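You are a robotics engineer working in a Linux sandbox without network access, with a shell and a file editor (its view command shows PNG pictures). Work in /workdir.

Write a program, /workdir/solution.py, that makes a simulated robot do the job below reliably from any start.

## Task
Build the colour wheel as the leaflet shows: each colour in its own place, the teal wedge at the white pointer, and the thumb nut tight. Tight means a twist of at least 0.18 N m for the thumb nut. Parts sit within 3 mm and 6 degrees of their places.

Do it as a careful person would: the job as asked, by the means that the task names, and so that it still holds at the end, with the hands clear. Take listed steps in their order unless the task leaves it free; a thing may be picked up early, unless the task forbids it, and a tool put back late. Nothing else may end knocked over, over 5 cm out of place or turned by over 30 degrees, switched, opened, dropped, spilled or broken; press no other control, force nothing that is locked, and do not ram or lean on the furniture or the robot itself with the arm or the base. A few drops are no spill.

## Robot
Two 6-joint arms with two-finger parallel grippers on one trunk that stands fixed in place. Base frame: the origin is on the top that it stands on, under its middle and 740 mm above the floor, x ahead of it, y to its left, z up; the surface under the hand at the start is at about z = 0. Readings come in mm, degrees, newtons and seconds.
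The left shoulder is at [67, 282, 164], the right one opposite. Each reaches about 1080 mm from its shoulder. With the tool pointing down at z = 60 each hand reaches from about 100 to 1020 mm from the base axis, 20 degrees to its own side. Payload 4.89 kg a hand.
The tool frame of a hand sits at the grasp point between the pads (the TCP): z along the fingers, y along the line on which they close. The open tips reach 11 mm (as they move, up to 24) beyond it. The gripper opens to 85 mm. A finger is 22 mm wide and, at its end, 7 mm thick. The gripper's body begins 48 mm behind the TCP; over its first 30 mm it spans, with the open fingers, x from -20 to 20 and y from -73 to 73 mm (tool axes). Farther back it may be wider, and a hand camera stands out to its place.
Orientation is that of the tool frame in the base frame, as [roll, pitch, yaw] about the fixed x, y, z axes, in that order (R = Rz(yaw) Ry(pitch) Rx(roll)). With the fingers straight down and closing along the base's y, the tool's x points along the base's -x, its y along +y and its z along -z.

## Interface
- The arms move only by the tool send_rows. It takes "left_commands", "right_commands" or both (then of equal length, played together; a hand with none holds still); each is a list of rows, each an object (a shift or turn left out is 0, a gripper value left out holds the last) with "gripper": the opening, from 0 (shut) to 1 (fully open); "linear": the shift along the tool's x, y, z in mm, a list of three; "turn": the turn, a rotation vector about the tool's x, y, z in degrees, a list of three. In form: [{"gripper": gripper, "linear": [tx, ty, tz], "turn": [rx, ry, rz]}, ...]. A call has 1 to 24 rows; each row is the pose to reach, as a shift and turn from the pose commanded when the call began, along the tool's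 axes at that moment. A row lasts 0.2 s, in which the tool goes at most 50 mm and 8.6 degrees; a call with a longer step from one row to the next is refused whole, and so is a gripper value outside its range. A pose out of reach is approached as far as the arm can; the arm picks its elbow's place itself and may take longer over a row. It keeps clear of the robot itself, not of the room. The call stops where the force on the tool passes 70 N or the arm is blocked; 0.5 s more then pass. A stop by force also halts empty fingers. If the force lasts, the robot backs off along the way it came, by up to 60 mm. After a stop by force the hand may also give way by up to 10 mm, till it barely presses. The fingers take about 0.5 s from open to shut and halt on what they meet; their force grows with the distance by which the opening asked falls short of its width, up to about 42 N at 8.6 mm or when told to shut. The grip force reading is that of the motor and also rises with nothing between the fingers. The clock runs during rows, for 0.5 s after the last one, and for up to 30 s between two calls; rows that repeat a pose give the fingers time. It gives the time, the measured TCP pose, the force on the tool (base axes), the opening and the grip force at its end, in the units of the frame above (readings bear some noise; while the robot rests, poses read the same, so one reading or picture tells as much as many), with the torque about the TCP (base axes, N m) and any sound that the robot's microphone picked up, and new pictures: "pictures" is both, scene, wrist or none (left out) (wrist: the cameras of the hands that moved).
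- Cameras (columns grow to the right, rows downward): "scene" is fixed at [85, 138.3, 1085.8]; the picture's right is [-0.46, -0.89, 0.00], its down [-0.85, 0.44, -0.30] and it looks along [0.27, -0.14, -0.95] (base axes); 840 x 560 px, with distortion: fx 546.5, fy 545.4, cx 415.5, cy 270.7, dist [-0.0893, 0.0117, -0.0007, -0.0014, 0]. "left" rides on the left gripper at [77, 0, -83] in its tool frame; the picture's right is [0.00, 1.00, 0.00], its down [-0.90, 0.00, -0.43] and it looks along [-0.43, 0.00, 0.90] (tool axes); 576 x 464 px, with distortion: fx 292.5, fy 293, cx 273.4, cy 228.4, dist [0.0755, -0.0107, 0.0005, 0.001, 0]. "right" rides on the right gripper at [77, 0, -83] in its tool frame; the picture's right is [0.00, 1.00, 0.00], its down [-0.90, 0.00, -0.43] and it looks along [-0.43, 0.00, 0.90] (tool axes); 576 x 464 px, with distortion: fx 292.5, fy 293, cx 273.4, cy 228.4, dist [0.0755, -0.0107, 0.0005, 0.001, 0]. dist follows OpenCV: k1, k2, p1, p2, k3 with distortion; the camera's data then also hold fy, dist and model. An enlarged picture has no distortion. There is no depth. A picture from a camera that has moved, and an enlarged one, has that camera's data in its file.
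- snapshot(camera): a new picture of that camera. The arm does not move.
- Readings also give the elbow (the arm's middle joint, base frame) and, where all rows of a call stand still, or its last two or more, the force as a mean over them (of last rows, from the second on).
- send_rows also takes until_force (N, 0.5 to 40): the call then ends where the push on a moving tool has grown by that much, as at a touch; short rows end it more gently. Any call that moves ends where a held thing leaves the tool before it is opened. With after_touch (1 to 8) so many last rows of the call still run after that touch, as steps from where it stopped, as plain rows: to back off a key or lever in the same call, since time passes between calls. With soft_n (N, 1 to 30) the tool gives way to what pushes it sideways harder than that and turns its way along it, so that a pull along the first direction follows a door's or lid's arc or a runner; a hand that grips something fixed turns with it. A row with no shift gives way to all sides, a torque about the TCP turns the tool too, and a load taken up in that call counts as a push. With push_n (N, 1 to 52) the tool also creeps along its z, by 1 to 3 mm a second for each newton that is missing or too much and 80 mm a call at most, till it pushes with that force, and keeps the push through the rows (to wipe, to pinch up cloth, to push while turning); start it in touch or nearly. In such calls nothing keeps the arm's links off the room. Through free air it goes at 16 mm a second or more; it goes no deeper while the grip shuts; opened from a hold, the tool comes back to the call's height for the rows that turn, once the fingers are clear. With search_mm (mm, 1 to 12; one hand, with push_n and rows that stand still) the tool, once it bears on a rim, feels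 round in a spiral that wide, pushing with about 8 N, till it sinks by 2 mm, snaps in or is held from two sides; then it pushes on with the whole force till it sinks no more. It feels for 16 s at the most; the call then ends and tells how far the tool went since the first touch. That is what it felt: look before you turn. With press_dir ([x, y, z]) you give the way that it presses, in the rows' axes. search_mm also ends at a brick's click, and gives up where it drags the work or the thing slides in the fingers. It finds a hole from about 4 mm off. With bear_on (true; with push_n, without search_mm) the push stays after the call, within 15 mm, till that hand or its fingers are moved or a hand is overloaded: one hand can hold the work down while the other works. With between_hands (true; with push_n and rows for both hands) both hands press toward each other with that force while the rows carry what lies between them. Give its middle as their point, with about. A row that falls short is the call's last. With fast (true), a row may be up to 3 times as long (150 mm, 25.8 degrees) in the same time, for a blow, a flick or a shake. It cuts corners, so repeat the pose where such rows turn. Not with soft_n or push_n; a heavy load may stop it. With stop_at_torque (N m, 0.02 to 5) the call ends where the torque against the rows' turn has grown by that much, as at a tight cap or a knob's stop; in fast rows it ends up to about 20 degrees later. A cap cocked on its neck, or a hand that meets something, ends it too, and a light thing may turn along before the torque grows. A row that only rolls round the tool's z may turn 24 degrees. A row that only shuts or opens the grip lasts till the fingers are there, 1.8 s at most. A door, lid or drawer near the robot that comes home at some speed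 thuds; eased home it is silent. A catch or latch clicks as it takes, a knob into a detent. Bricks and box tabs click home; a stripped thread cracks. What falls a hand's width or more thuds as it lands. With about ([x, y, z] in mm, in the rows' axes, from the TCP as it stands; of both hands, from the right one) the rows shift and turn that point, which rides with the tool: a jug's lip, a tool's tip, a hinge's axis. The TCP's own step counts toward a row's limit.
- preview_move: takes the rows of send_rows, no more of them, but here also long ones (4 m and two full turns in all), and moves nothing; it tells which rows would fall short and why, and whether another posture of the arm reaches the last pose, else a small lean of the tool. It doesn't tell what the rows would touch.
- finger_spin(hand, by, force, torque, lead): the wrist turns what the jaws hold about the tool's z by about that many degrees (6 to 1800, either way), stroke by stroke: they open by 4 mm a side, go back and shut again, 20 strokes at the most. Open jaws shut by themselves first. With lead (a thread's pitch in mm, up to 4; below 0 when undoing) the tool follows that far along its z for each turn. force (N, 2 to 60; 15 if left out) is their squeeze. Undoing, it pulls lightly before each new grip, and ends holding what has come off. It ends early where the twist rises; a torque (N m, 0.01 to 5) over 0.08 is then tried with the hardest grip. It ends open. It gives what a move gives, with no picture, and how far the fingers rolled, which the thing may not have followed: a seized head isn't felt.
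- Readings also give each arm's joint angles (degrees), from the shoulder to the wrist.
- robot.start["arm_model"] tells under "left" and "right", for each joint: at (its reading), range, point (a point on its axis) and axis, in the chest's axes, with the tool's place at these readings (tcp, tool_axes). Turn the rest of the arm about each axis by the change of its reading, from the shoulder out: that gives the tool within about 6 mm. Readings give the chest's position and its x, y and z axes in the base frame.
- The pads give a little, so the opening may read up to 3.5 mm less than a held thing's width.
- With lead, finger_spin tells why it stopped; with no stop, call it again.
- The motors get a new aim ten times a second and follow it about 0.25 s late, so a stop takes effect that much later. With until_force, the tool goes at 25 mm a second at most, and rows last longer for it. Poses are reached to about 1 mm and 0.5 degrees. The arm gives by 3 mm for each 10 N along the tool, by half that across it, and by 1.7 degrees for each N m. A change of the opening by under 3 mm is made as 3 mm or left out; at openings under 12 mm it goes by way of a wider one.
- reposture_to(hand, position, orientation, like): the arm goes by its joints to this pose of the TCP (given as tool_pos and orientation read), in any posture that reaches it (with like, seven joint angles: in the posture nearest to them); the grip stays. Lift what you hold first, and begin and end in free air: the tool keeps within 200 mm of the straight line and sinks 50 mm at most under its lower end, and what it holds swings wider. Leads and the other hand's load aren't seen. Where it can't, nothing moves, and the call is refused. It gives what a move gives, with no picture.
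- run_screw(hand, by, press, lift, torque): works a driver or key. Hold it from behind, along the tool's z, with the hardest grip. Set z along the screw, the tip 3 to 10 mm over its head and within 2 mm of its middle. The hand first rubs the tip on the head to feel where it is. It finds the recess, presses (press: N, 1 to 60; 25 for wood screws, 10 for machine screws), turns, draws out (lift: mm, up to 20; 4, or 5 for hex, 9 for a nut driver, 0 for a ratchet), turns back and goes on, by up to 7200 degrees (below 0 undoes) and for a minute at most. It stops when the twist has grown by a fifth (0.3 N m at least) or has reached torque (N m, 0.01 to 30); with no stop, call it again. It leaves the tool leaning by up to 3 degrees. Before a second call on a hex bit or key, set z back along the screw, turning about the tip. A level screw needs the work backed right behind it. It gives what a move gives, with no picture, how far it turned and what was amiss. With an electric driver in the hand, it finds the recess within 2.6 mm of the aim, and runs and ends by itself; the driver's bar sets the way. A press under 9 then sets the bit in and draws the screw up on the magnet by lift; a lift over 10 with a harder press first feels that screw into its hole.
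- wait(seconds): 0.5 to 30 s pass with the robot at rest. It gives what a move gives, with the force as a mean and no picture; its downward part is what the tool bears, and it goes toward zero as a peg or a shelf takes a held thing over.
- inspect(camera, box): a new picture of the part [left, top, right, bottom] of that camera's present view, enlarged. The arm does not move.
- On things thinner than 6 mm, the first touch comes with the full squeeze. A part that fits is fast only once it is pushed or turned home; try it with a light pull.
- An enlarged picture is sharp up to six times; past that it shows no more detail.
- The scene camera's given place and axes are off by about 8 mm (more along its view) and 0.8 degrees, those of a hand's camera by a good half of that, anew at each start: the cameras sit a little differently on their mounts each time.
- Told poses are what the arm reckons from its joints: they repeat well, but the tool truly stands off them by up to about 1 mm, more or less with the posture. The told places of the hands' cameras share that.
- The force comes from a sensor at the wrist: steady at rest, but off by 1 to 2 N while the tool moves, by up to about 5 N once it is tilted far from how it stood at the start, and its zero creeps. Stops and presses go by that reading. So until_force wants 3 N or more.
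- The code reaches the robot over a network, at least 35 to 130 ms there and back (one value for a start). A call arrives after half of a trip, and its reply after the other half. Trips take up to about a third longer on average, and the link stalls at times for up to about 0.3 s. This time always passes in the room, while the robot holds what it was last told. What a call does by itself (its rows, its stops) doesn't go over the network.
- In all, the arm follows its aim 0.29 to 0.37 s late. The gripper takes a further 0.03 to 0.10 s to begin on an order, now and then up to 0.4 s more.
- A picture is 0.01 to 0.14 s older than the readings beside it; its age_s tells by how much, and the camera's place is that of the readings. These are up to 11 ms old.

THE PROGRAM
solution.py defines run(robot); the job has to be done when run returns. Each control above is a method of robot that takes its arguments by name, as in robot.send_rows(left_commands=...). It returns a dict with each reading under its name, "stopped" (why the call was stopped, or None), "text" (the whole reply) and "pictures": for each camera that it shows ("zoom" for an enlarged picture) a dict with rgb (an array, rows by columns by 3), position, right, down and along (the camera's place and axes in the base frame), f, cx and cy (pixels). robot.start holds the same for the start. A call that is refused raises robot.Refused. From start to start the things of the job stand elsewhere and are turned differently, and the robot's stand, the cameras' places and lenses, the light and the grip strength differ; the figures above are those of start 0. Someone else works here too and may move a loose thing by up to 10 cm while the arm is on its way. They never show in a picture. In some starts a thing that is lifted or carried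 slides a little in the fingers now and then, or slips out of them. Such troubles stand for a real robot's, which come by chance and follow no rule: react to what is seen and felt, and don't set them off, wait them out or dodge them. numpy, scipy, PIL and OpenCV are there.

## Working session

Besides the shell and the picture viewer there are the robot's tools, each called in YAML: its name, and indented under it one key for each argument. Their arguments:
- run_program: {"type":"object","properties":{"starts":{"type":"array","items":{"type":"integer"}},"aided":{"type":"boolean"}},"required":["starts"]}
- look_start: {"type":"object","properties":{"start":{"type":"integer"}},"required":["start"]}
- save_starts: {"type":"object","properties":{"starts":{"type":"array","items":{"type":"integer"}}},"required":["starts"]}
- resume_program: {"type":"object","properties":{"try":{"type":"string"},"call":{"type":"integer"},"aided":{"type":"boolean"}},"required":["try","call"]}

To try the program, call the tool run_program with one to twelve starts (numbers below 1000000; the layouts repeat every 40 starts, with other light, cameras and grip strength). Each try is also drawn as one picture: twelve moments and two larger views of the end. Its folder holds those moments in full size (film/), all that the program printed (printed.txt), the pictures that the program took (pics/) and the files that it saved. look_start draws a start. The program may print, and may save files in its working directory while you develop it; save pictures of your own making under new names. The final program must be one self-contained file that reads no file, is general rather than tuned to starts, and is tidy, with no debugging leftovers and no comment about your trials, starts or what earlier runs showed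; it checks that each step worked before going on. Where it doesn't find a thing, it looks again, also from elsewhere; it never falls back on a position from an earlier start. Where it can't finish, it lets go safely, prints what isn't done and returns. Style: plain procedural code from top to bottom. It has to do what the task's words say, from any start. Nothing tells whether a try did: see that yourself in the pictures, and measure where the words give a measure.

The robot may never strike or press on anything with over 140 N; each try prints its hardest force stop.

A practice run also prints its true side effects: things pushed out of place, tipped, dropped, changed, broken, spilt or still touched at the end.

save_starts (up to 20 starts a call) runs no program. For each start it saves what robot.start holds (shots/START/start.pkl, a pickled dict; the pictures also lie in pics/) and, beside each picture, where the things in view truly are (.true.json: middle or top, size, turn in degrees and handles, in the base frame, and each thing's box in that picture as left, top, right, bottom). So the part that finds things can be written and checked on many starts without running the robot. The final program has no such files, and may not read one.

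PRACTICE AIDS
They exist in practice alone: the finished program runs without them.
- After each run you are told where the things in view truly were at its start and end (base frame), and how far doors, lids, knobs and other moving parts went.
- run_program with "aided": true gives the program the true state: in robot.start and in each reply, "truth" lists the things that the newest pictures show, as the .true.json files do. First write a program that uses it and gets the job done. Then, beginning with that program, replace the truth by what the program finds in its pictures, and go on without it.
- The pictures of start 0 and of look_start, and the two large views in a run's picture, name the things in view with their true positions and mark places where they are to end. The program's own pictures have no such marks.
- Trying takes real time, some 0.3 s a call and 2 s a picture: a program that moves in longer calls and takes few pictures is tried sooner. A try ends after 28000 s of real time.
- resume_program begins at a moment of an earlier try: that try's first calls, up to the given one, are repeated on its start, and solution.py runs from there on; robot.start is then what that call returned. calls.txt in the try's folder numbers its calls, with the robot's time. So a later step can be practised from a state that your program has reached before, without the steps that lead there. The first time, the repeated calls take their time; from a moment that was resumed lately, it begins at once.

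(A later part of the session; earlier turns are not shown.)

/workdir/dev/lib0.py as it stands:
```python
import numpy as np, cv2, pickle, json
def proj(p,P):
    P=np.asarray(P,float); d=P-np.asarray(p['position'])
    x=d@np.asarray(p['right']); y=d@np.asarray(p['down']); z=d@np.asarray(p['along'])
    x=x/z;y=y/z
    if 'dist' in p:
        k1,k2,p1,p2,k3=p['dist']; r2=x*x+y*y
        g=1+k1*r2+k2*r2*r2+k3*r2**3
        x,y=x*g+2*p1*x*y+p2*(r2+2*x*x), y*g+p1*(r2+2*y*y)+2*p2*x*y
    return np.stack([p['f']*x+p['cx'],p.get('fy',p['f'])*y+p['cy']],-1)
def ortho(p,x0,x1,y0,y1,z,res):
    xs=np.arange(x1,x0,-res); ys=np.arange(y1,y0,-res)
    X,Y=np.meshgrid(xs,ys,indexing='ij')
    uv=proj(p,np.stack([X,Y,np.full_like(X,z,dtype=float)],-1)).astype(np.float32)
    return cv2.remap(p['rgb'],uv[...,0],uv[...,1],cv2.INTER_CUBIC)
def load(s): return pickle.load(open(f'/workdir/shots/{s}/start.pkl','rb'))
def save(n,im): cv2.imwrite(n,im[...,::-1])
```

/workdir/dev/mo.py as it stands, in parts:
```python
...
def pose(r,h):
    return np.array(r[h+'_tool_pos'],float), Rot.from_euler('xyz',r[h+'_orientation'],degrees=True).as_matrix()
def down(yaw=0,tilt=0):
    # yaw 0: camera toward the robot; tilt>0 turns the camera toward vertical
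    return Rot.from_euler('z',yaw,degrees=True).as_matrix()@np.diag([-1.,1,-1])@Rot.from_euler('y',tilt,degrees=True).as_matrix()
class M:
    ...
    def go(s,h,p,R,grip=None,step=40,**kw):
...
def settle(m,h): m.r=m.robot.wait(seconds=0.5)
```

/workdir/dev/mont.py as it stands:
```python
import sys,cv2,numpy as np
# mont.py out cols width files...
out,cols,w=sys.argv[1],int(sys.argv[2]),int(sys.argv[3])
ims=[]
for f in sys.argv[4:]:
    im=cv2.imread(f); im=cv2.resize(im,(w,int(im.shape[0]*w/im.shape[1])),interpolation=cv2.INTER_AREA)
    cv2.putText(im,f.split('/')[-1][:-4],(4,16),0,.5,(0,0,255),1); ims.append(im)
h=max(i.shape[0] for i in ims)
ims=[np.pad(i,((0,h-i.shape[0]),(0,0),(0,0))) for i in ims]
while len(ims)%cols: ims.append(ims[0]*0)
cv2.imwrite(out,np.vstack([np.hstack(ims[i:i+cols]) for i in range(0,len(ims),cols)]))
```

View /workdir/dev/a.png

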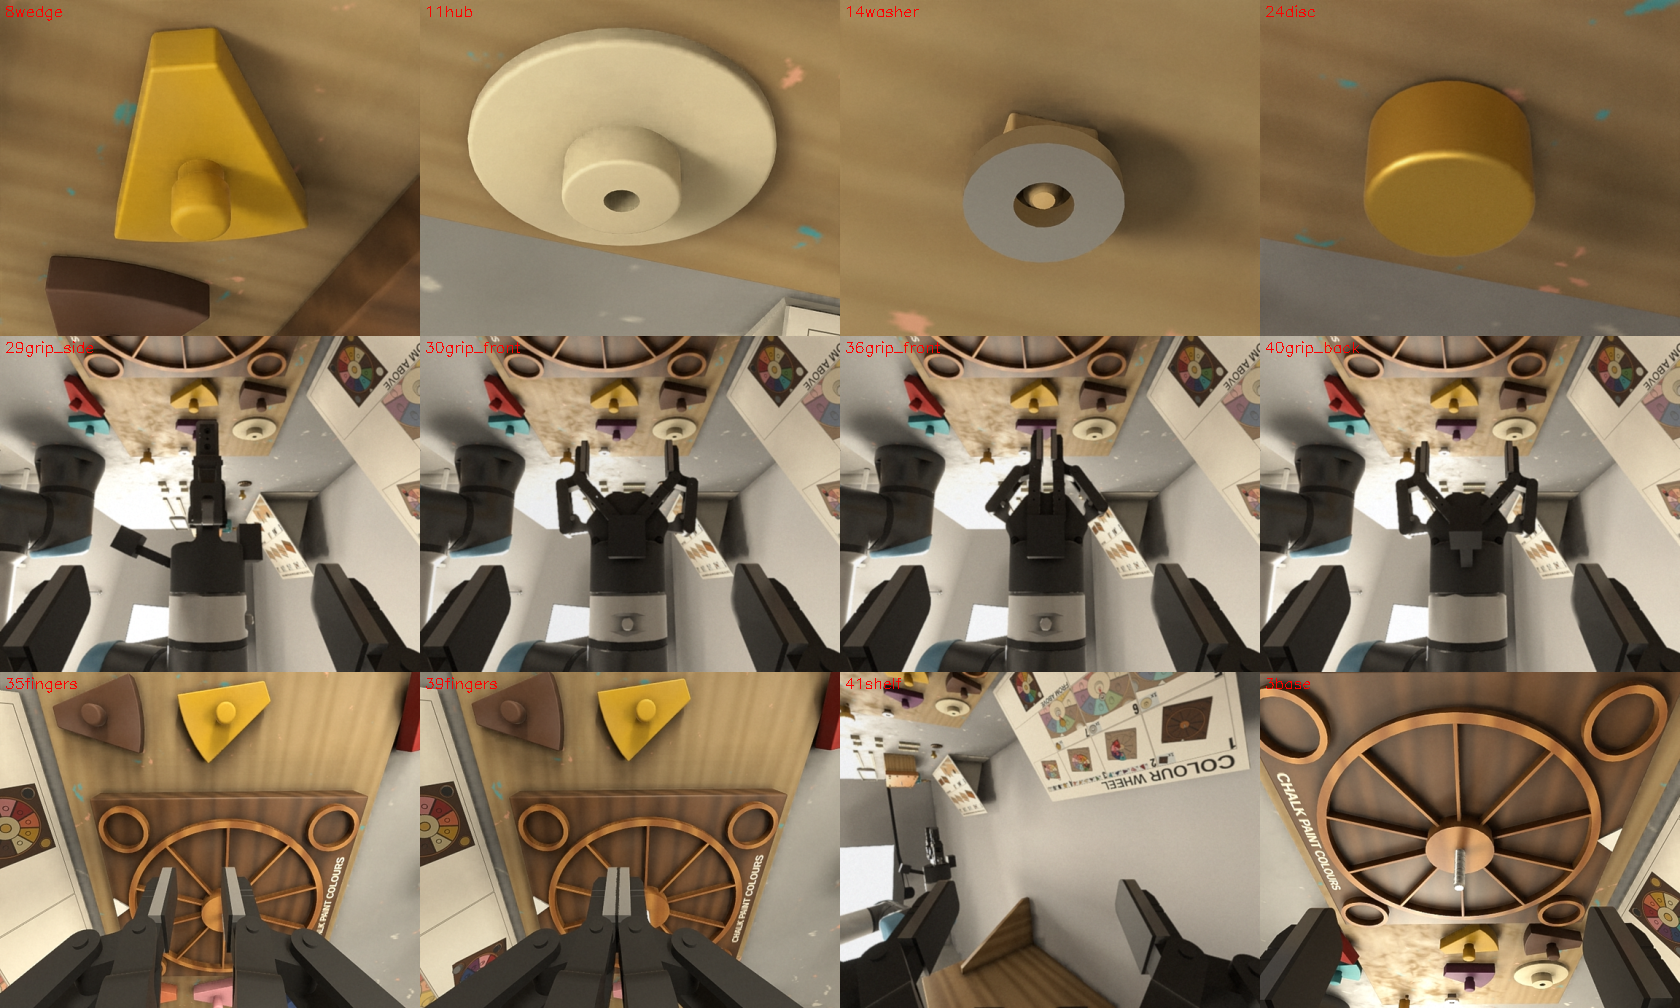

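```bash
cd /workdir/dev; python3 -c "
from lib0 import *
S=pickle.load(open('../runs/006_start0/shots.pkl','rb'))
im=ortho(S[0],220,500,-100,180,40,0.4)
for k in range(0,700,50):
    cv2.line(im,(k,0),(k,8),(255,255,255)); cv2.line(im,(0,k),(8,k),(255,255,255))
im2=ortho(S[7],300,420,-211,-91,27,120/700)[:700,:700]
save('a.png',np.hstack([im[:700],im2]))
"
```

```text
(no output)
```

View /workdir/dev/a.png

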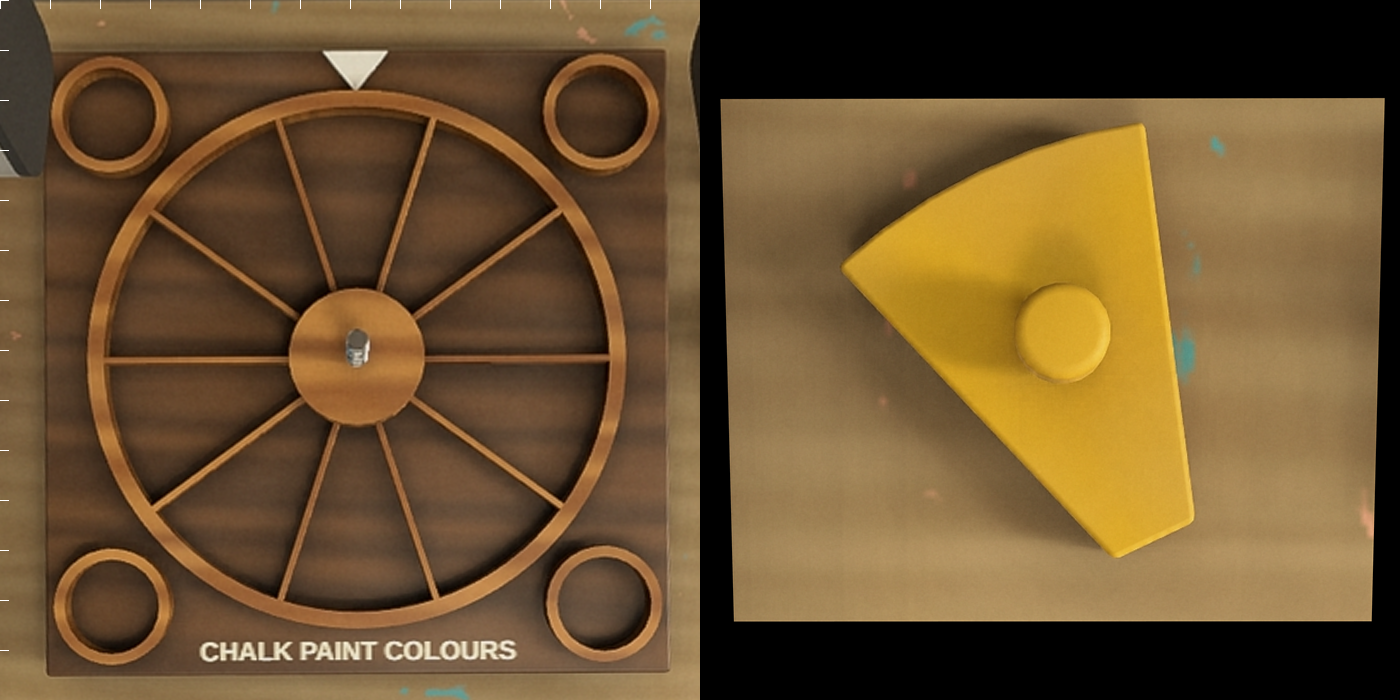

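```bash
cd /workdir/dev; cat > meas.py <<'E'
# geometry measurement (development only)
import numpy as np, cv2, pickle
from scipy.spatial.transform import Rotation as Rot
from scipy.ndimage import map_coordinates
from scipy.optimize import least_squares
def T_(p=(0,0,0),w=(0,0,0)):
    T=np.eye(4); T[:3,:3]=Rot.from_rotvec(np.radians(w)).as_matrix(); T[:3,3]=p; return T
def camT(p):
    T=np.eye(4); T[:3,:3]=Rot.from_matrix(np.stack([p['right'],p['down'],p['along']],1)).as_matrix(); T[:3,3]=p['position']; return T
def circ(c,r,n,inner=False):
    a=(np.arange(n)+.5)*2*np.pi/n; u=np.stack([np.cos(a),np.sin(a)],1)
    return np.array(c)+r*u,(-u if inner else u)
def line(a,b,n,m=0.08):
    a=np.array(a,float);b=np.array(b,float); t=np.linspace(m,1-m,n)[:,None]; d=(b-a)/np.linalg.norm(b-a)
    return a+t*(b-a),np.tile([d[1],-d[0]],(n,1))
def wall(qn,z0,z1,b1=0,b0=0,bottom=True,crease=False,gid=0):
    q,n=qn; k=len(q); out=[]
    for z,s,b in ([(z1,1,b1)]+([(z0,-1,b0)] if bottom else [])):
        out.append(np.c_[q,np.full(k,z),n,np.full(k,s),np.full(k,b),np.full(k,crease),np.full(k,gid)])
    return np.vstack(out)
def points(E,eye):
    P=E[:,:3]; n=np.c_[E[:,3:5],np.zeros(len(E))]; c=np.c_[np.zeros((len(E),2)),E[:,5]]; b=E[:,6:7]
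    C=P-b*(n+c); v=eye-C; v/=np.linalg.norm(v,axis=1)[:,None]
    s=(v*n).sum(1); t=(v*c).sum(1)
    cont=(s>0)!=(t>0); cre=(s>0)&(t>0)&(E[:,7]>0)
    m=np.abs(t)[:,None]*n+np.abs(s)[:,None]*c; m[~cont]=(n+c)[~cont]; m/=np.linalg.norm(m,axis=1)[:,None]
    return C+b*m, np.cross(c,n), m, (cont|cre)&(np.abs(s)>0.02), cont
def hidden(P,eye,cyls):
    h=np.zeros(len(P),bool)
    for (cx,cy,r,z0,z1) in cyls:
        for z in np.linspace(z0,z1,24):
            t=(z-P[:,2])/(eye[2]-P[:,2]); X=P+t[:,None]*(eye-P)
            h|=(t>0.002)&(np.hypot(X[:,0]-cx,X[:,1]-cy)<r)
    return h
def prj(v,X): return np.c_[v['f']*X[:,0]/X[:,2]+v['cx'],v['f']*X[:,1]/X[:,2]+v['cy']]
def fingers(v,uv):
    x=(uv[:,0]-v['cx'])/v['f']; y=(uv[:,1]-v['cy'])/v['f']
    return (y>0.17)&(np.abs(x)>0.30)|(y>.6)
def search(v,uv,nn,R,sign=None):
    s=np.arange(-R-1,R+1.01,0.5); X=uv[:,None,:]+s[None,:,None]*nn[:,None,:]
    pr=cv2.remap(v['im'],X[...,0].astype('f4'),X[...,1].astype('f4'),cv2.INTER_CUBIC)
    g=pr[:,2:]-pr[:,:-2]; G=np.linalg.norm(g,axis=2)
    if sign is not None: G=G*((g.sum(2)*sign)>0)
    s=s[1:-1]; W=G*np.exp(-.5*(s/R)**2); W[:,0]=W[:,-1]=0; W[:,1:-1]*=(G[:,1:-1]>=G[:,2:])&(G[:,1:-1]>=G[:,:-2])
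    k=np.clip(W.argmax(1),1,len(s)-2); i=np.arange(len(k)); a,b,c=G[i,k-1],G[i,k],G[i,k+1]
    d=s[k]+0.25*(a-c)/np.minimum(a-2*b+c,-1e-6)
    return d,W[i,k]
def solve(views,par,free,model,poseof,Rs,cyls=lambda p:[],sign=None,thr=3,draw=None,sc=.5):
    par=dict(par)
    def setp(x): q=dict(par); q.update(zip(free,x)); return q
    def rel(q,v):
        h=v['hand'][0]; C=camT(v)@T_([q[h+k] for k in 'xyz'],[q[h+k] for k in 'abc'])
        if v.get('id') is not None and f"v{v['id']}x" in q: C=T_([q[f"v{v['id']}{k}"] for k in 'xyz'])@C
        return np.linalg.inv(C)@poseof(q,v)
    for R in Rs:
        E=model(par); cor=[]
        for v in views:
            M=rel(par,v); eye=np.linalg.inv(M)[:3,3]; P,Tn,m,ok,cont=points(E,eye)
            X=P@M[:3,:3].T+M[:3,3]; uv=prj(v,X); t=prj(v,X+0.01*Tn@M[:3,:3].T)-uv; t/=np.linalg.norm(t,axis=1)[:,None]
            nn=np.c_[t[:,1],-t[:,0]]; o=prj(v,X+0.01*m@M[:3,:3].T)-uv; nn*=np.where((o*nn).sum(1)<0,-1,1)[:,None]
            ok&=(X[:,2]>20)&(uv.min(1)>R+3)&(uv[:,0]<573-R)&(uv[:,1]<458-R)&~fingers(v,uv)&~hidden(P,eye,cyls(par))
            i=np.nonzero(ok)[0]; d,g=search(v,uv[i],nn[i],R,sign); k=g>thr; i=i[k]
            cor.append((i,uv[i]+d[k,None]*nn[i],nn[i],uv[i]))
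        def res(x,split=False):
            q=setp(x); E=model(q); out=[]
            for v,(i,u,nn,_) in zip(views,cor):
                M=rel(q,v); eye=np.linalg.inv(M)[:3,3]; P=points(E[i],eye)[0]
                out.append(((prj(v,P@M[:3,:3].T+M[:3,3])-u)*nn).sum(1))
            if split: return out
            return np.concatenate(out+[[q[k]*2 for k in free if k[0]=='v']])
        r=least_squares(res,[par[k] for k in free],loss='cauchy',f_scale=max(sc,R/5),max_nfev=6)
        par=setp(r.x)
    rs=res(r.x,True); print('med px',np.round([np.median(np.abs(a)) for a in rs],2),[len(a) for a in rs])
    print({k:round(float(par[k]),2) for k in free if k[0]!='v'}); 
    if any(k[0]=='v' for k in free): print(np.round([par[k] for k in free if k[0]=='v'],2).reshape(-1,3).tolist())
    if draw:
        ims=[]
        for v,(i,u,nn,uv),a in zip(views,cor,rs):
            im=v['rgb'].copy()
            for p,e in zip(uv,a): cv2.circle(im,(int(p[0]*16),int(p[1]*16)),14,(0,255,0) if abs(e)<1 else (255,0,255),-1,cv2.LINE_AA,4)
            ims.append(im)
        cv2.imwrite(draw,np.hstack(ims[:3])[...,::-1])
    return par
def loadviews(f):
    S=pickle.load(open(f,'rb'))
    for i,v in enumerate(S): v['im']=cv2.GaussianBlur(v['rgb'].astype('f4'),(0,0),0.7); v['id']=i
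    return S
def base(q):
    f=q['floor']; L=[wall(circ((0,0),q['Ro'],120),f,q['rimz'],gid=0),wall(circ((0,0),q['Rh'],40),f,q['hubz'],bottom=False,gid=2)]
    a=np.radians(np.concatenate([k*36+np.linspace(-12,12,8) for k in range(10)])); u=np.c_[np.cos(a),np.sin(a)]
    L.append(wall((q['Ri']*u,-u),f,q['rimz'],gid=1))
    for k in range(10):
        a=np.radians(18+36*k); u=np.array([np.cos(a),np.sin(a)]); w=np.array([-u[1],u[0]])*q['sw']/2
        L+=[wall(line(35*u-w,96*u-w,10),f,q['spz'],gid=3),wall(line(96*u+w,35*u+w,10),f,q['spz'],gid=3)]
    for sx in(1,-1):
        for sy in(1,-1):
            c=(sx*q['D'],sy*q['D']); L+=[wall(circ(c,q['do'],28),f,q['dz'],gid=4),wall(circ(c,q['di'],24,True),f,q['dz'],gid=5)]
    return np.vstack(L)
if __name__=='__main__':
    S=loadviews('../runs/006_start0/shots.pkl'); V=[v for v in S if v['tag']=='base']
    par=dict(bx=360,by=40,bz=0,ba=0,bb=0,bc=0,floor=34,Ro=107,Ri=101,Rh=27,rimz=42,hubz=49,sw=2.4,spz=41,D=98,do=23.5,di=19,dz=41)
    par.update({h+k:0. for h in 'lr' for k in 'xyzabc'}); he=[h+k for h in 'lr' for k in 'xyzabc']
    po=lambda q,v:T_([q['bx'],q['by'],q['bz']],[q['ba'],q['bb'],q['bc']])
    cy=lambda q:[(0,0,6,q['hubz'],85),(0,0,q['Rh']-.5,q['floor'],q['hubz']-.5)]
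    par=solve(V,par,['bx','by','bz','bc']+he,base,po,[12,8,6,4],cy,sign=-1)
    geo=['floor','Ro','Ri','Rh','rimz','hubz','sw','spz','D','do','di','dz']; par['floor']+=par['bz']
    for k in ['rimz','hubz','spz','dz']: par[k]+=par['bz']
    par['bz']=0
    par=solve(V,par,['bx','by','bc']+he+geo,base,po,[5,4,3,2,2],cy,sign=-1,draw='a.png')
    pickle.dump(par,open('par0.pkl','wb'))
    vv=[f"v{v['id']}{k}" for v in V for k in 'xyz']; par.update({k:0. for k in vv})
    par=solve(V,par,['bx','by','bc']+he+geo+vv,base,po,[2,2],cy,sign=-1,draw='a.png')
    pickle.dump(par,open('par1.pkl','wb'))
E
time python3 meas.py
```

```text
med px [0.67 0.65 1.11 0.96 0.72 0.63 0.83 0.47 0.46 0.68 0.68 0.64 0.59 1.  ] [590, 534, 566, 495, 608, 516, 475, 590, 521, 519, 436, 610, 509, 461]
{'bx': 355.41, 'by': 39.94, 'bz': 1.97, 'bc': 0.09, 'lx': 4.05, 'ly': -1.36, 'lz': -5.63, 'la': -0.21, 'lb': 0.19, 'lc': 0.31, 'rx': 3.28, 'ry': -2.13, 'rz': -0.39, 'ra': -0.24, 'rb': -0.1, 'rc': 0.24}
med px [0.22 0.6  0.6  0.54 0.33 0.68 0.32 0.16 0.31 0.55 0.63 0.34 0.43 0.52] [588, 501, 581, 490, 608, 446, 436, 590, 463, 530, 440, 613, 427, 436]
{'bx': 355.62, 'by': 39.92, 'bc': 0.03, 'lx': 4.27, 'ly': -1.17, 'lz': -1.24, 'la': -0.18, 'lb': 0.13, 'lc': 0.35, 'rx': 3.51, 'ry': -1.29, 'rz': 3.75, 'ra': -0.11, 'rb': -0.16, 'rc': 0.27, 'floor': 40.83, 'Ro': 105.54, 'Ri': 99.42, 'Rh': 26.14, 'rimz': 43.22, 'hubz': 49.22, 'sw': 2.28, 'spz': 43.08, 'D': 96.6, 'do': 22.54, 'di': 18.45, 'dz': 43.15}
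med px [0.1  0.11 0.09 0.12 0.09 0.1  0.1  0.13 0.11 0.12 0.12 0.12 0.11 0.11] [588, 547, 582, 543, 612, 519, 477, 590, 555, 585, 544, 611, 519, 479]
{'bx': 355.73, 'by': 40.15, 'bc': -0.05, 'lx': 4.3, 'ly': -0.48, 'lz': -0.01, 'la': -0.14, 'lb': 0.11, 'lc': 0.42, 'rx': 3.68, 'ry': -0.94, 'rz': 4.88, 'ra': -0.13, 'rb': -0.18, 'rc': 0.35, 'floor': 43.74, 'Ro': 104.87, 'Ri': 98.37, 'Rh': 26.03, 'rimz': 43.84, 'hubz': 49.78, 'sw': 2.62, 'spz': 43.47, 'D': 95.85, 'do': 22.5, 'di': 18.2, 'dz': 43.83}
[[-0.04, -0.01, -0.0], [0.08, -0.31, -0.01], [0.26, -0.36, 0.01], [0.19, -0.26, -0.1], [-0.14, -0.19, 0.05], [0.02, -0.36, 0.03], [0.0, -0.07, 0.11], [-0.08, 0.37, -0.09], [-0.03, 0.13, 0.15], [-0.18, 0.58, -0.16], [-0.15, 0.69, 0.02], [0.2, 0.42, -0.11], [0.22, 0.56, 0.09], [-0.11, 0.62, 0.19]]
real	0m24.180s
user	0m28.185s
sys	0m0.490s
```

```bash
cd /workdir/dev; python3 - <<'E'
s=open('meas.py').read()
s=s.replace("        E=model(par); cor=[]\n        for v in views:\n","        cor=[]; EE={t:model(par,t) for t in set(v['tag'] for v in views)}\n        for v in views:\n            E=EE[v['tag']]\n")
s=s.replace("q=setp(x); E=model(q); out=[]","q=setp(x); EE={t:model(q,t) for t in set(v['tag'] for v in views)}; out=[]")
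s=s.replace("P=points(E[i],eye)[0]","P=points(EE[v['tag']][i],eye)[0]")
s=s.replace("cyls(par))","cyls(par,v['tag']))").replace("cyls=lambda p:[]","cyls=lambda p,t:[]")
s=s.replace("search(v,uv[i],nn[i],R,sign)","search(v,uv[i],nn[i],R,sign if v['tag']=='base' else None)")
s=s.replace("cv2.imwrite(draw,np.hstack(ims[:3])[...,::-1])","[cv2.imwrite(f'/tmp/d{v[\"id\"]}.png',im[...,::-1]) for v,im in zip(views,ims)]")
s=s[:s.index('def base(q)')]
open('meas.py','w').write(s)
E
cat > meas2.py <<'E'
from meas import *
def top(qn,z,b=0): return wall(qn,z,z,b1=b,bottom=False,crease=True)
def base(q):
    L=[top(circ((0,0),q['Ro'],120),q['rimz']),top(circ((0,0),q['Rh'],40),q['hubz'])]
    a=np.radians(np.concatenate([k*36+np.linspace(-12,12,8) for k in range(10)])); u=np.c_[np.cos(a),np.sin(a)]
    L.append(top((q['Ri']*u,-u),q['rimz']))
    for k in range(10):
        a=np.radians(18+36*k); u=np.array([np.cos(a),np.sin(a)]); w=np.array([-u[1],u[0]])*q['sw']/2
        L+=[top(line(35*u-w,94*u-w,10),q['spz']),top(line(94*u+w,35*u+w,10),q['spz'])]
    for sx in(1,-1):
        for sy in(1,-1):
            c=(sx*q['D'],sy*q['D']); L+=[top(circ(c,q['do'],28),q['dz']),top(circ(c,q['di'],24,True),q['dz'])]
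    a,b,c=(q['p0'],0),(q['p1'],-q['pw']),(q['p1'],q['pw'])
    L+=[top(line(u,v,8,.25),q['floor']) for u,v in((a,b),(c,a))]
    return np.vstack(L)
def wedge(q):
    # apex of the sides on the x axis; knob at the origin
    x0=q['w0']; xa=q['wa']; t=np.tan(np.radians(q['wt'])); R=q['wR']; xc=q['w1']-R
    xe=q['w1']-4.2; L=[]
    k=dict(z0=0,z1=q['wh'],b1=q['wb'],b0=q['wb0'])
    L+=[wall(line((x0,-(x0-xa)*t),(xe,-(xe-xa)*t),24),**k),wall(line((xe,(xe-xa)*t),(x0,(x0-xa)*t),24),**k),wall(line((x0,6),(x0,-6),8),**k)]
    a=np.radians(np.linspace(-15,15,24)); u=np.c_[np.cos(a),np.sin(a)]; L.append(wall(([xc,0]+R*u,u),**k))
    L.append(wall(circ((0,q['ky']),q['kr'],40),q['wh'],q['kh'],b1=q['kb'],bottom=False))
    return np.vstack(L)
def hub(q): return np.vstack([wall(circ((0,0),q['hR'],80),0,q['hh'],b1=q['hb'],b0=q['hb0']),wall(circ((0,0),q['hr'],40),q['hh'],q['hH'],b1=q['hb2']),top(circ((0,0),q['hi'],24,True),q['hH'])])
def washer(q): return np.vstack([top(circ((0,0),q['sR'],50),4),top(circ((0,0),q['si'],24,True),4)])
def disc(q): return wall(circ((0,0),q['cR'],80),0,q['ch'],b1=q['cb'],b0=q['cb0'])
def model(q,t): return dict(base=base,wedge=wedge,wedge2=wedge,hub=hub,washer=washer,disc=disc)[t](q)
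def po(q,v): t=v['tag']; return T_([q[t+k] for k in 'XYZ'],[0,0,q[t+'C']])
def cy(q,t):
    if t=='base': return [(0,0,6,q['hubz'],85),(0,0,q['Rh']-.5,q['floor'],q['hubz']-.5)]
    if t[:5]=='wedge': return [(0,0,9,q['wh']+1,q['kh']-3.1)]
    if t=='hub': return [(0,0,q['hr']-.5,q['hh']+1,q['hH']-1.5)]
    return []
S=loadviews('../runs/006_start0/shots.pkl'); V=[v for v in S if v['tag'] in('base','wedge','wedge2','hub','washer','disc')]
par=pickle.load(open('par1.pkl','rb')); par.update(floor=36,p0=105,p1=121,pw=13,w0=-37,w1=32,wa=-60,wt=18,wR=97,wh=15,wb=.8,wb0=.8,kr=8,ky=0,kh=31,kb=2,hR=40,hh=4,hb=1,hb0=0,hr=14,hH=18,hb2=1,hi=4.3,sR=12,si=4.3,cR=18,ch=22,cb=2,cb0=0)
for t,P in dict(base=(355.7,40,0,0),wedge=(360,-150,12,25),wedge2=(360,230,12,180),hub=(465,-260,12,0),washer=(330,-345,20,0),disc=(460,325,12,0)).items(): par.update({t+k:x for k,x in zip('XYZC',P)})
par.update({f"v{v['id']}{k}":par.get(f"v{v['id']}{k}",0.) for v in V for k in 'xyz'})
he=[h+k for h in 'lr' for k in 'xyzabc']
ps=[t+k for t in('wedge','wedge2') for k in 'XYC']+[t+k for t in('hub','washer','disc') for k in 'XY']
O=[v for v in V if v['tag']!='base']
par=solve(O,par,ps+['w0','w1','wa','wh','hh','hr'],model,po,[16,12,8,6],cy)
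geo=['Ro','Ri','Rh','rimz','hubz','sw','spz','D','do','di','dz','floor','p0','pw','w0','w1','wa','wt','wh','wb','kr','kh','kb','hh','hr','hi','si','cb','cb0','hb0']
vv=[f"v{v['id']}{k}" for v in V for k in 'xyz']
par=solve(V,par,ps+['baseX','baseY','baseC']+he+geo+vv,model,po,[5,3,2],cy,sign=-1,draw=1)
pickle.dump(par,open('par2.pkl','wb'))
E
time python3 meas2.py; python3 mont.py a.png 3 500 /tmp/d{7,8,9,11,24,1}.png
```

```text
med px [0.44 0.98 1.15 0.95 1.69 1.69 2.58 1.42 0.65 1.12 1.11 3.02 1.16 0.58
 2.77] [76, 100, 90, 128, 140, 139, 61, 73, 73, 62, 78, 78, 102, 84, 91]
{'wedgeX': 361.34, 'wedgeY': -149.55, 'wedgeC': 24.85, 'wedge2X': 360.58, 'wedge2Y': 229.83, 'wedge2C': 179.99, 'hubX': 466.32, 'hubY': -259.57, 'washerX': 331.68, 'washerY': -344.41, 'discX': 461.19, 'discY': 325.18, 'w0': -37.26, 'w1': 31.31, 'wa': -60.21, 'wh': 14.69, 'hh': 5.36, 'hr': 14.9}
med px [0.09 0.13 0.09 0.14 0.08 0.11 0.1  0.19 0.1  0.15 0.07 0.15 0.17 0.21
 0.25 0.13 0.13 0.12 0.13 0.12 0.12 0.11 0.11 0.23 0.55 0.56 0.15 0.12
 0.23] [615, 544, 608, 556, 643, 510, 482, 77, 100, 89, 128, 136, 130, 60, 73, 73, 617, 541, 615, 528, 641, 502, 479, 60, 78, 76, 99, 86, 89]
{'wedgeX': 361.11, 'wedgeY': -149.62, 'wedgeC': 24.94, 'wedge2X': 360.78, 'wedge2Y': 229.93, 'wedge2C': 179.96, 'hubX': 466.22, 'hubY': -259.59, 'washerX': 331.3, 'washerY': -344.51, 'discX': 460.97, 'discY': 325.13, 'baseX': 355.61, 'baseY': 40.12, 'baseC': -0.05, 'lx': 4.27, 'ly': -0.66, 'lz': -0.04, 'la': -0.11, 'lb': 0.11, 'lc': 0.43, 'rx': 3.67, 'ry': -1.16, 'rz': 4.9, 'ra': -0.11, 'rb': -0.17, 'rc': 0.35, 'Ro': 104.94, 'Ri': 98.41, 'Rh': 26.03, 'rimz': 43.53, 'hubz': 49.55, 'sw': 2.51, 'spz': 43.28, 'D': 95.91, 'do': 22.53, 'di': 18.19, 'dz': 43.55, 'floor': 36.82, 'p0': 105.67, 'pw': 12.13, 'w0': -37.0, 'w1': 31.94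, 'wa': -60.48, 'wt': 18.03, 'wh': 13.78, 'wb': 1.07, 'kr': 7.47, 'kh': 30.97, 'kb': 2.09, 'hh': 4.69, 'hr': 14.95, 'hi': 4.5, 'si': 4.49, 'cb': 2.45, 'cb0': 0.39, 'hb0': -0.22}
[[0.14, -0.06, -0.01], [0.06, -0.35, 0.05], [0.23, -0.58, 0.07], [0.07, -0.39, -0.08], [-0.12, -0.01, 0.07], [-0.08, -0.31, 0.08], [0.05, -0.05, 0.09], [0.45, 0.05, -0.11], [-0.36, -0.38, -0.3], [0.12, 0.39, -0.24], [0.16, -0.05, 0.3], [-0.2, -0.23, -0.29], [0.11, 0.32, -0.05], [0.21, 0.1, -0.03], [0.01, -0.08, -0.21], [0.1, 0.07, -0.19], [0.1, 0.37, -0.13], [-0.02, 0.13, 0.16], [-0.16, 0.38, -0.14], [-0.22, 0.53, -0.0], [0.19, 0.63, -0.1], [0.09, 0.64, 0.11], [-0.06, 0.69, 0.11], [-0.07, 0.2, 0.22], [-0.12, 0.1, 0.07], [0.41, -0.26, -0.1], [-0.11, 0.17, -0.31], [-0.35, -0.08, -0.06], [0.27, -0.19, -0.04]]
real	0m42.500s
user	0m45.606s
sys	0m0.540s
```

View /workdir/dev/a.png

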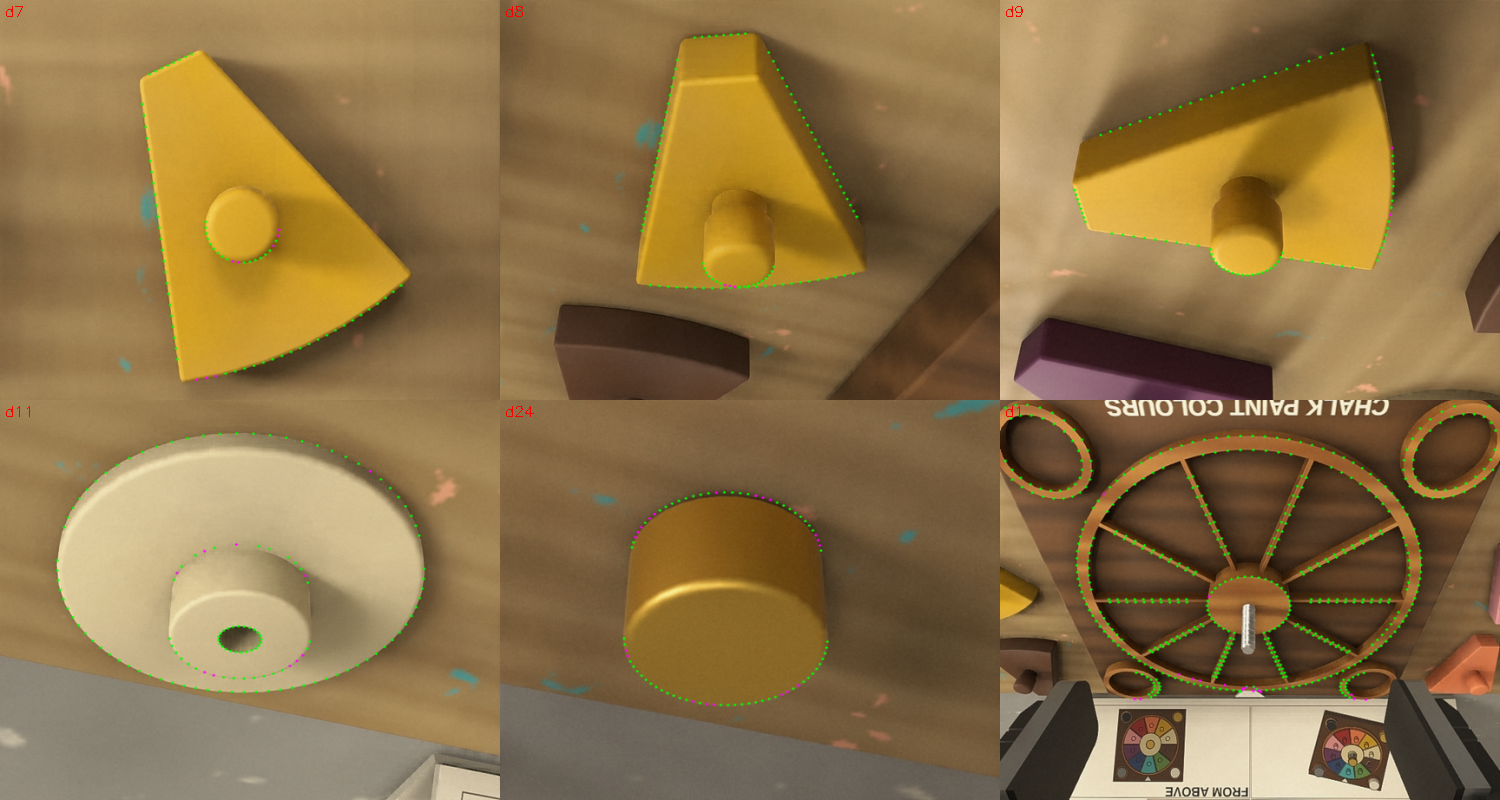

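```bash
cd /workdir/dev; cat > kin0.py <<'E'
import numpy as np
from scipy.spatial.transform import Rotation as Rot
SIDE={'left':1.0,'right':-1.0}
def unit(v): return v/np.maximum(np.linalg.norm(v,axis=-1,keepdims=True),1e-9)
def dot(a,b): return (a*b).sum(-1)
UP=np.array([0,0,1.])
def chain(hand,q):
    """q (N,6) degrees -> tool poses and joint points"""
    s=SIDE[hand]; q=np.radians(np.atleast_2d(q)); psi=-s*q[:,0]; z0=0*psi
    u=np.stack([np.cos(psi),np.sin(psi),z0],1); inn=-s*np.stack([-np.sin(psi),np.cos(psi),z0],1)
    d=lambda a:np.sin(a)[:,None]*u+np.cos(a)[:,None]*UP
    foot=np.array([60,420*s,164.])+0*u
    sh=foot+138*inn; el=sh+425*d(q[:,1]); el2=el-131*inn; w1=el2+392*d(q[:,1]+q[:,2]); w2=w1+127*inn
    b=q[:,1]+q[:,2]-q[:,3]; a=d(b+np.pi/2); c=w2+100*a
    z=np.sin(q[:,4])[:,None]*d(b+np.pi)+np.cos(q[:,4])[:,None]*inn
    x0=-a; y0=np.cross(z,x0); r=-s*q[:,5]
    x=np.cos(r)[:,None]*x0+np.sin(r)[:,None]*y0
    T=np.tile(np.eye(4),(len(q),1,1)); T[:,:3,0]=x; T[:,:3,1]=np.cross(z,x); T[:,:3,2]=z; T[:,:3,3]=c+242*z
    return T,dict(foot=foot,sh=sh,el=el,el2=el2,w1=w1,w2=w2,c=c,inn=inn,a=a,z=z)
def ik(hand,T):
    s=SIDE[hand]; z=T[:,:3,2]; c=T[:,:3,3]-242*z-[60,420*s,164]; r=np.hypot(c[:,0],c[:,1])
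    psi=np.arctan2(c[:,1],c[:,0])+s*np.arcsin(np.minimum(134/r,1)); z0=0*psi
    u=np.stack([np.cos(psi),np.sin(psi),z0],1); inn=-s*np.stack([-np.sin(psi),np.cos(psi),z0],1)
    b=np.arctan2(-dot(z,u),-z[:,2]); a=np.cos(b)[:,None]*u-np.sin(b)[:,None]*UP
    w=c-100*a; f,h=dot(w,u),w[:,2]; k=(f*f+h*h-425**2-392**2)/(2*425*392); e=np.arccos(np.clip(k,-1,1))
    sh=np.arctan2(f,h)-np.arctan2(392*np.sin(e),425+392*np.cos(e))
    x=T[:,:3,0]; roll=np.arctan2(dot(x,np.cross(z,-a)),dot(x,-a))
    q=np.degrees(np.stack([-s*psi,sh,e,sh+e-b,np.arccos(dot(z,inn)),-s*roll],1))
    return q,(r>134)&(np.abs(k)<1)
if __name__=='__main__':
    import pickle
    S=pickle.load(open('../runs/006_start0/shots.pkl','rb'))
    for v in S[::3]:
        for h in SIDE:
            r=v['r']; q=np.delete(r[h+'_joint angles'],2); T,_=chain(h,q); R=Rot.from_euler('xyz',r[h+'_orientation'],degrees=True).as_matrix()
            T2=np.eye(4);T2[:3,:3]=R;T2[:3,3]=r[h+'_tool_pos']
            if h==v['hand']: print(h,q,np.round(T[0,:3,3]-r[h+'_tool_pos'],1),np.round(Rot.from_matrix(R.T@T[0,:3,:3]).magnitude()*57.3,1),np.round(ik(h,T2[None])[0][0]-q,1))
E
python3 kin0.py
```

```text
right [38.6 11.2 88.1 87.1 80.3 37.4] [ 0.2 -0.2 -0.7] 0.1 [ 0. -0. -0. -0. -0.  0.]
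right [ 53.2  28.9  77.3  90.9 101.4 144.8] [-0.3  0.3 -0.1] 0.1 [-0.   0.  -0.1 -0.1  0.  -0. ]
right [ 44.3  10.1 112.8 127.1  91.7  24.1] [-0.3  0.2 -0.4] 0.1 [ 0.  -0.  -0.  -0.   0.1  0. ]
right [ 38.6   3.6 124.1 121.4 108.6 109.8] [-0.6  0.1 -0.2] 0.1 [-0.1  0.  -0.   0.   0.   0. ]
right [ 18.9   4.8 126.1 131.5 109.3  88.6] [ 0.2 -0.   0.2] 0.0 [ 0.  0.  0. -0. -0. -0.]
right [-32.8 -55.8 158.4 112.6  77.6 -47.4] [ 0.  -0.1  0.2] 0.1 [0.1 0.1 0.  0.1 0.1 0.2]
left [ 32.9  -8.3 115.1 106.6  90.2 -26.9] [ 0.1 -0.1  0.5] 0.0 [0.  0.  0.1 0.1 0.  0. ]
left [ 48.8  19.9  90.8  95.6 102.8 140.5] [ 0.  -0.4  0.5] 0.1 [-0.  -0.   0.1  0.  -0.  -0. ]
left [  2.4  -9.5 149.5 162.6  99.5  20.7] [-0.3 -0.1 -0.3] 0.1 [ 0.   0.  -0.   0.1  0.1  0.1]
left [ 27.4 -15.4 150.5 152.6 107.7  44.3] [ 0.4 -0.   0.3] 0.1 [ 0.1  0.   0.   0.   0.  -0. ]
left [  -8.1  -25.   126.2   91.8   41.1 -102.4] [0.3 0.2 0.6] 0.0 [ 0.  -0.   0.1  0.1 -0.   0. ]
right [ 32.2   3.2 116.9 120.1  89.9 -57.9] [-0.2  0.1 -0.1] 0.0 [-0.   0.  -0.  -0.1 -0.  -0. ]
left [  -8.1  -25.   126.2   91.8   41.1 -102.4] [0.4 0.2 0.6] 0.0 [ 0.  -0.   0.1  0.1 -0.   0. ]
right [ 32.2   3.2 116.7 119.7  89.9 -57.7] [-0.4  0.1 -0. ] 0.1 [-0.   0.  -0.   0.  -0.   0.1]
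```

```bash
cd /workdir; cat > solution.py <<'E'
import sys,os,time
sys.path.insert(0,'/workdir/dev')
from mo import *
import kin0
def TT(p,R): T=np.eye(4);T[:3,:3]=R;T[:3,3]=p;return T
def run(robot):
    m=M(robot); t=time.time()
    seed=int(abs(robot.start['left_tool_pos'][0])*10); rng=np.random.default_rng(seed)
    m.go('left',[400,450,320],down(0))
    m.go('right',[430,-350,320],down(0))
    r=robot.inspect(camera='right',box=[0,0,576,464])
    mode=os.path.basename(os.getcwd()).split('start')[1]
    out=[]
    if mode=='0':
        m.go('right',[400,-100,320],down(0)); r=robot.snapshot(camera='right'); print([x for x in r['truth'] if 'wedge' not in x['name'] and 'disc' not in x['name']])
        m.go('right',[430,-350,320],down(0))
    h='right' if mode in('0','2','4') else 'left'; s=kin0.SIDE[h]; o='left' if h=='right' else 'right'
    if mode in('4','5'): m.go(o,[250,-s*750,350],down(-s*60))
    m.go(h,[430,s*300,250],down(0),grip=0.4 if mode in('2','5') else 1); settle(m,h)
    p0,R0=pose(m.r,h)
    while len(out)<350:
        if mode in('0','1','2'):
            a=rng.uniform(-100,100); d=np.array([np.cos(np.radians(a)),np.sin(np.radians(a)),0]); tg=np.array([60,420*s,0])+d*60+[0,0,rng.choice([45,45,45,150,250])]; st=tg+d*350
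        elif mode=='3':
            a=rng.uniform(-70,70); d=np.array([np.cos(np.radians(a)),np.sin(np.radians(a)),0]); tg=np.array([0,0,rng.choice([45,45,45,150,250])]); st=tg+d*350
        else:
            a=rng.uniform(0,80)*s; d=np.array([np.cos(np.radians(a)),np.sin(np.radians(a)),0]); tg=np.array([60,-420*s,0])+d*60+[0,0,rng.choice([45,45,45,150,250])]; st=tg+d*400
        tl=rng.choice([0,0,15,30,45]); ax=rng.uniform(0,2*np.pi)
        R=Rot.from_rotvec(np.radians(tl)*np.array([np.cos(ax),np.sin(ax),0])).as_matrix()@down(rng.uniform(-120,120))
        q,ok=kin0.ik(h,TT(st,R)[None])
        if not ok[0] or abs(q[0,5])>150: continue
        w=list(Rot.from_matrix(R0.T@R).as_rotvec(degrees=True))
        rr=robot.preview_move(**{h+'_commands':[dict(linear=list(R0.T@(x-p0)),turn=w) for x in(st,tg)]})
        out.append((h,st,tg,R,rr['text']))
    pickle.dump((out,{k:v for k,v in m.r.items() if k!='pictures'}),open('prev.pkl','wb'))
    print(time.time()-t)
E
```

```text
(no output)
```

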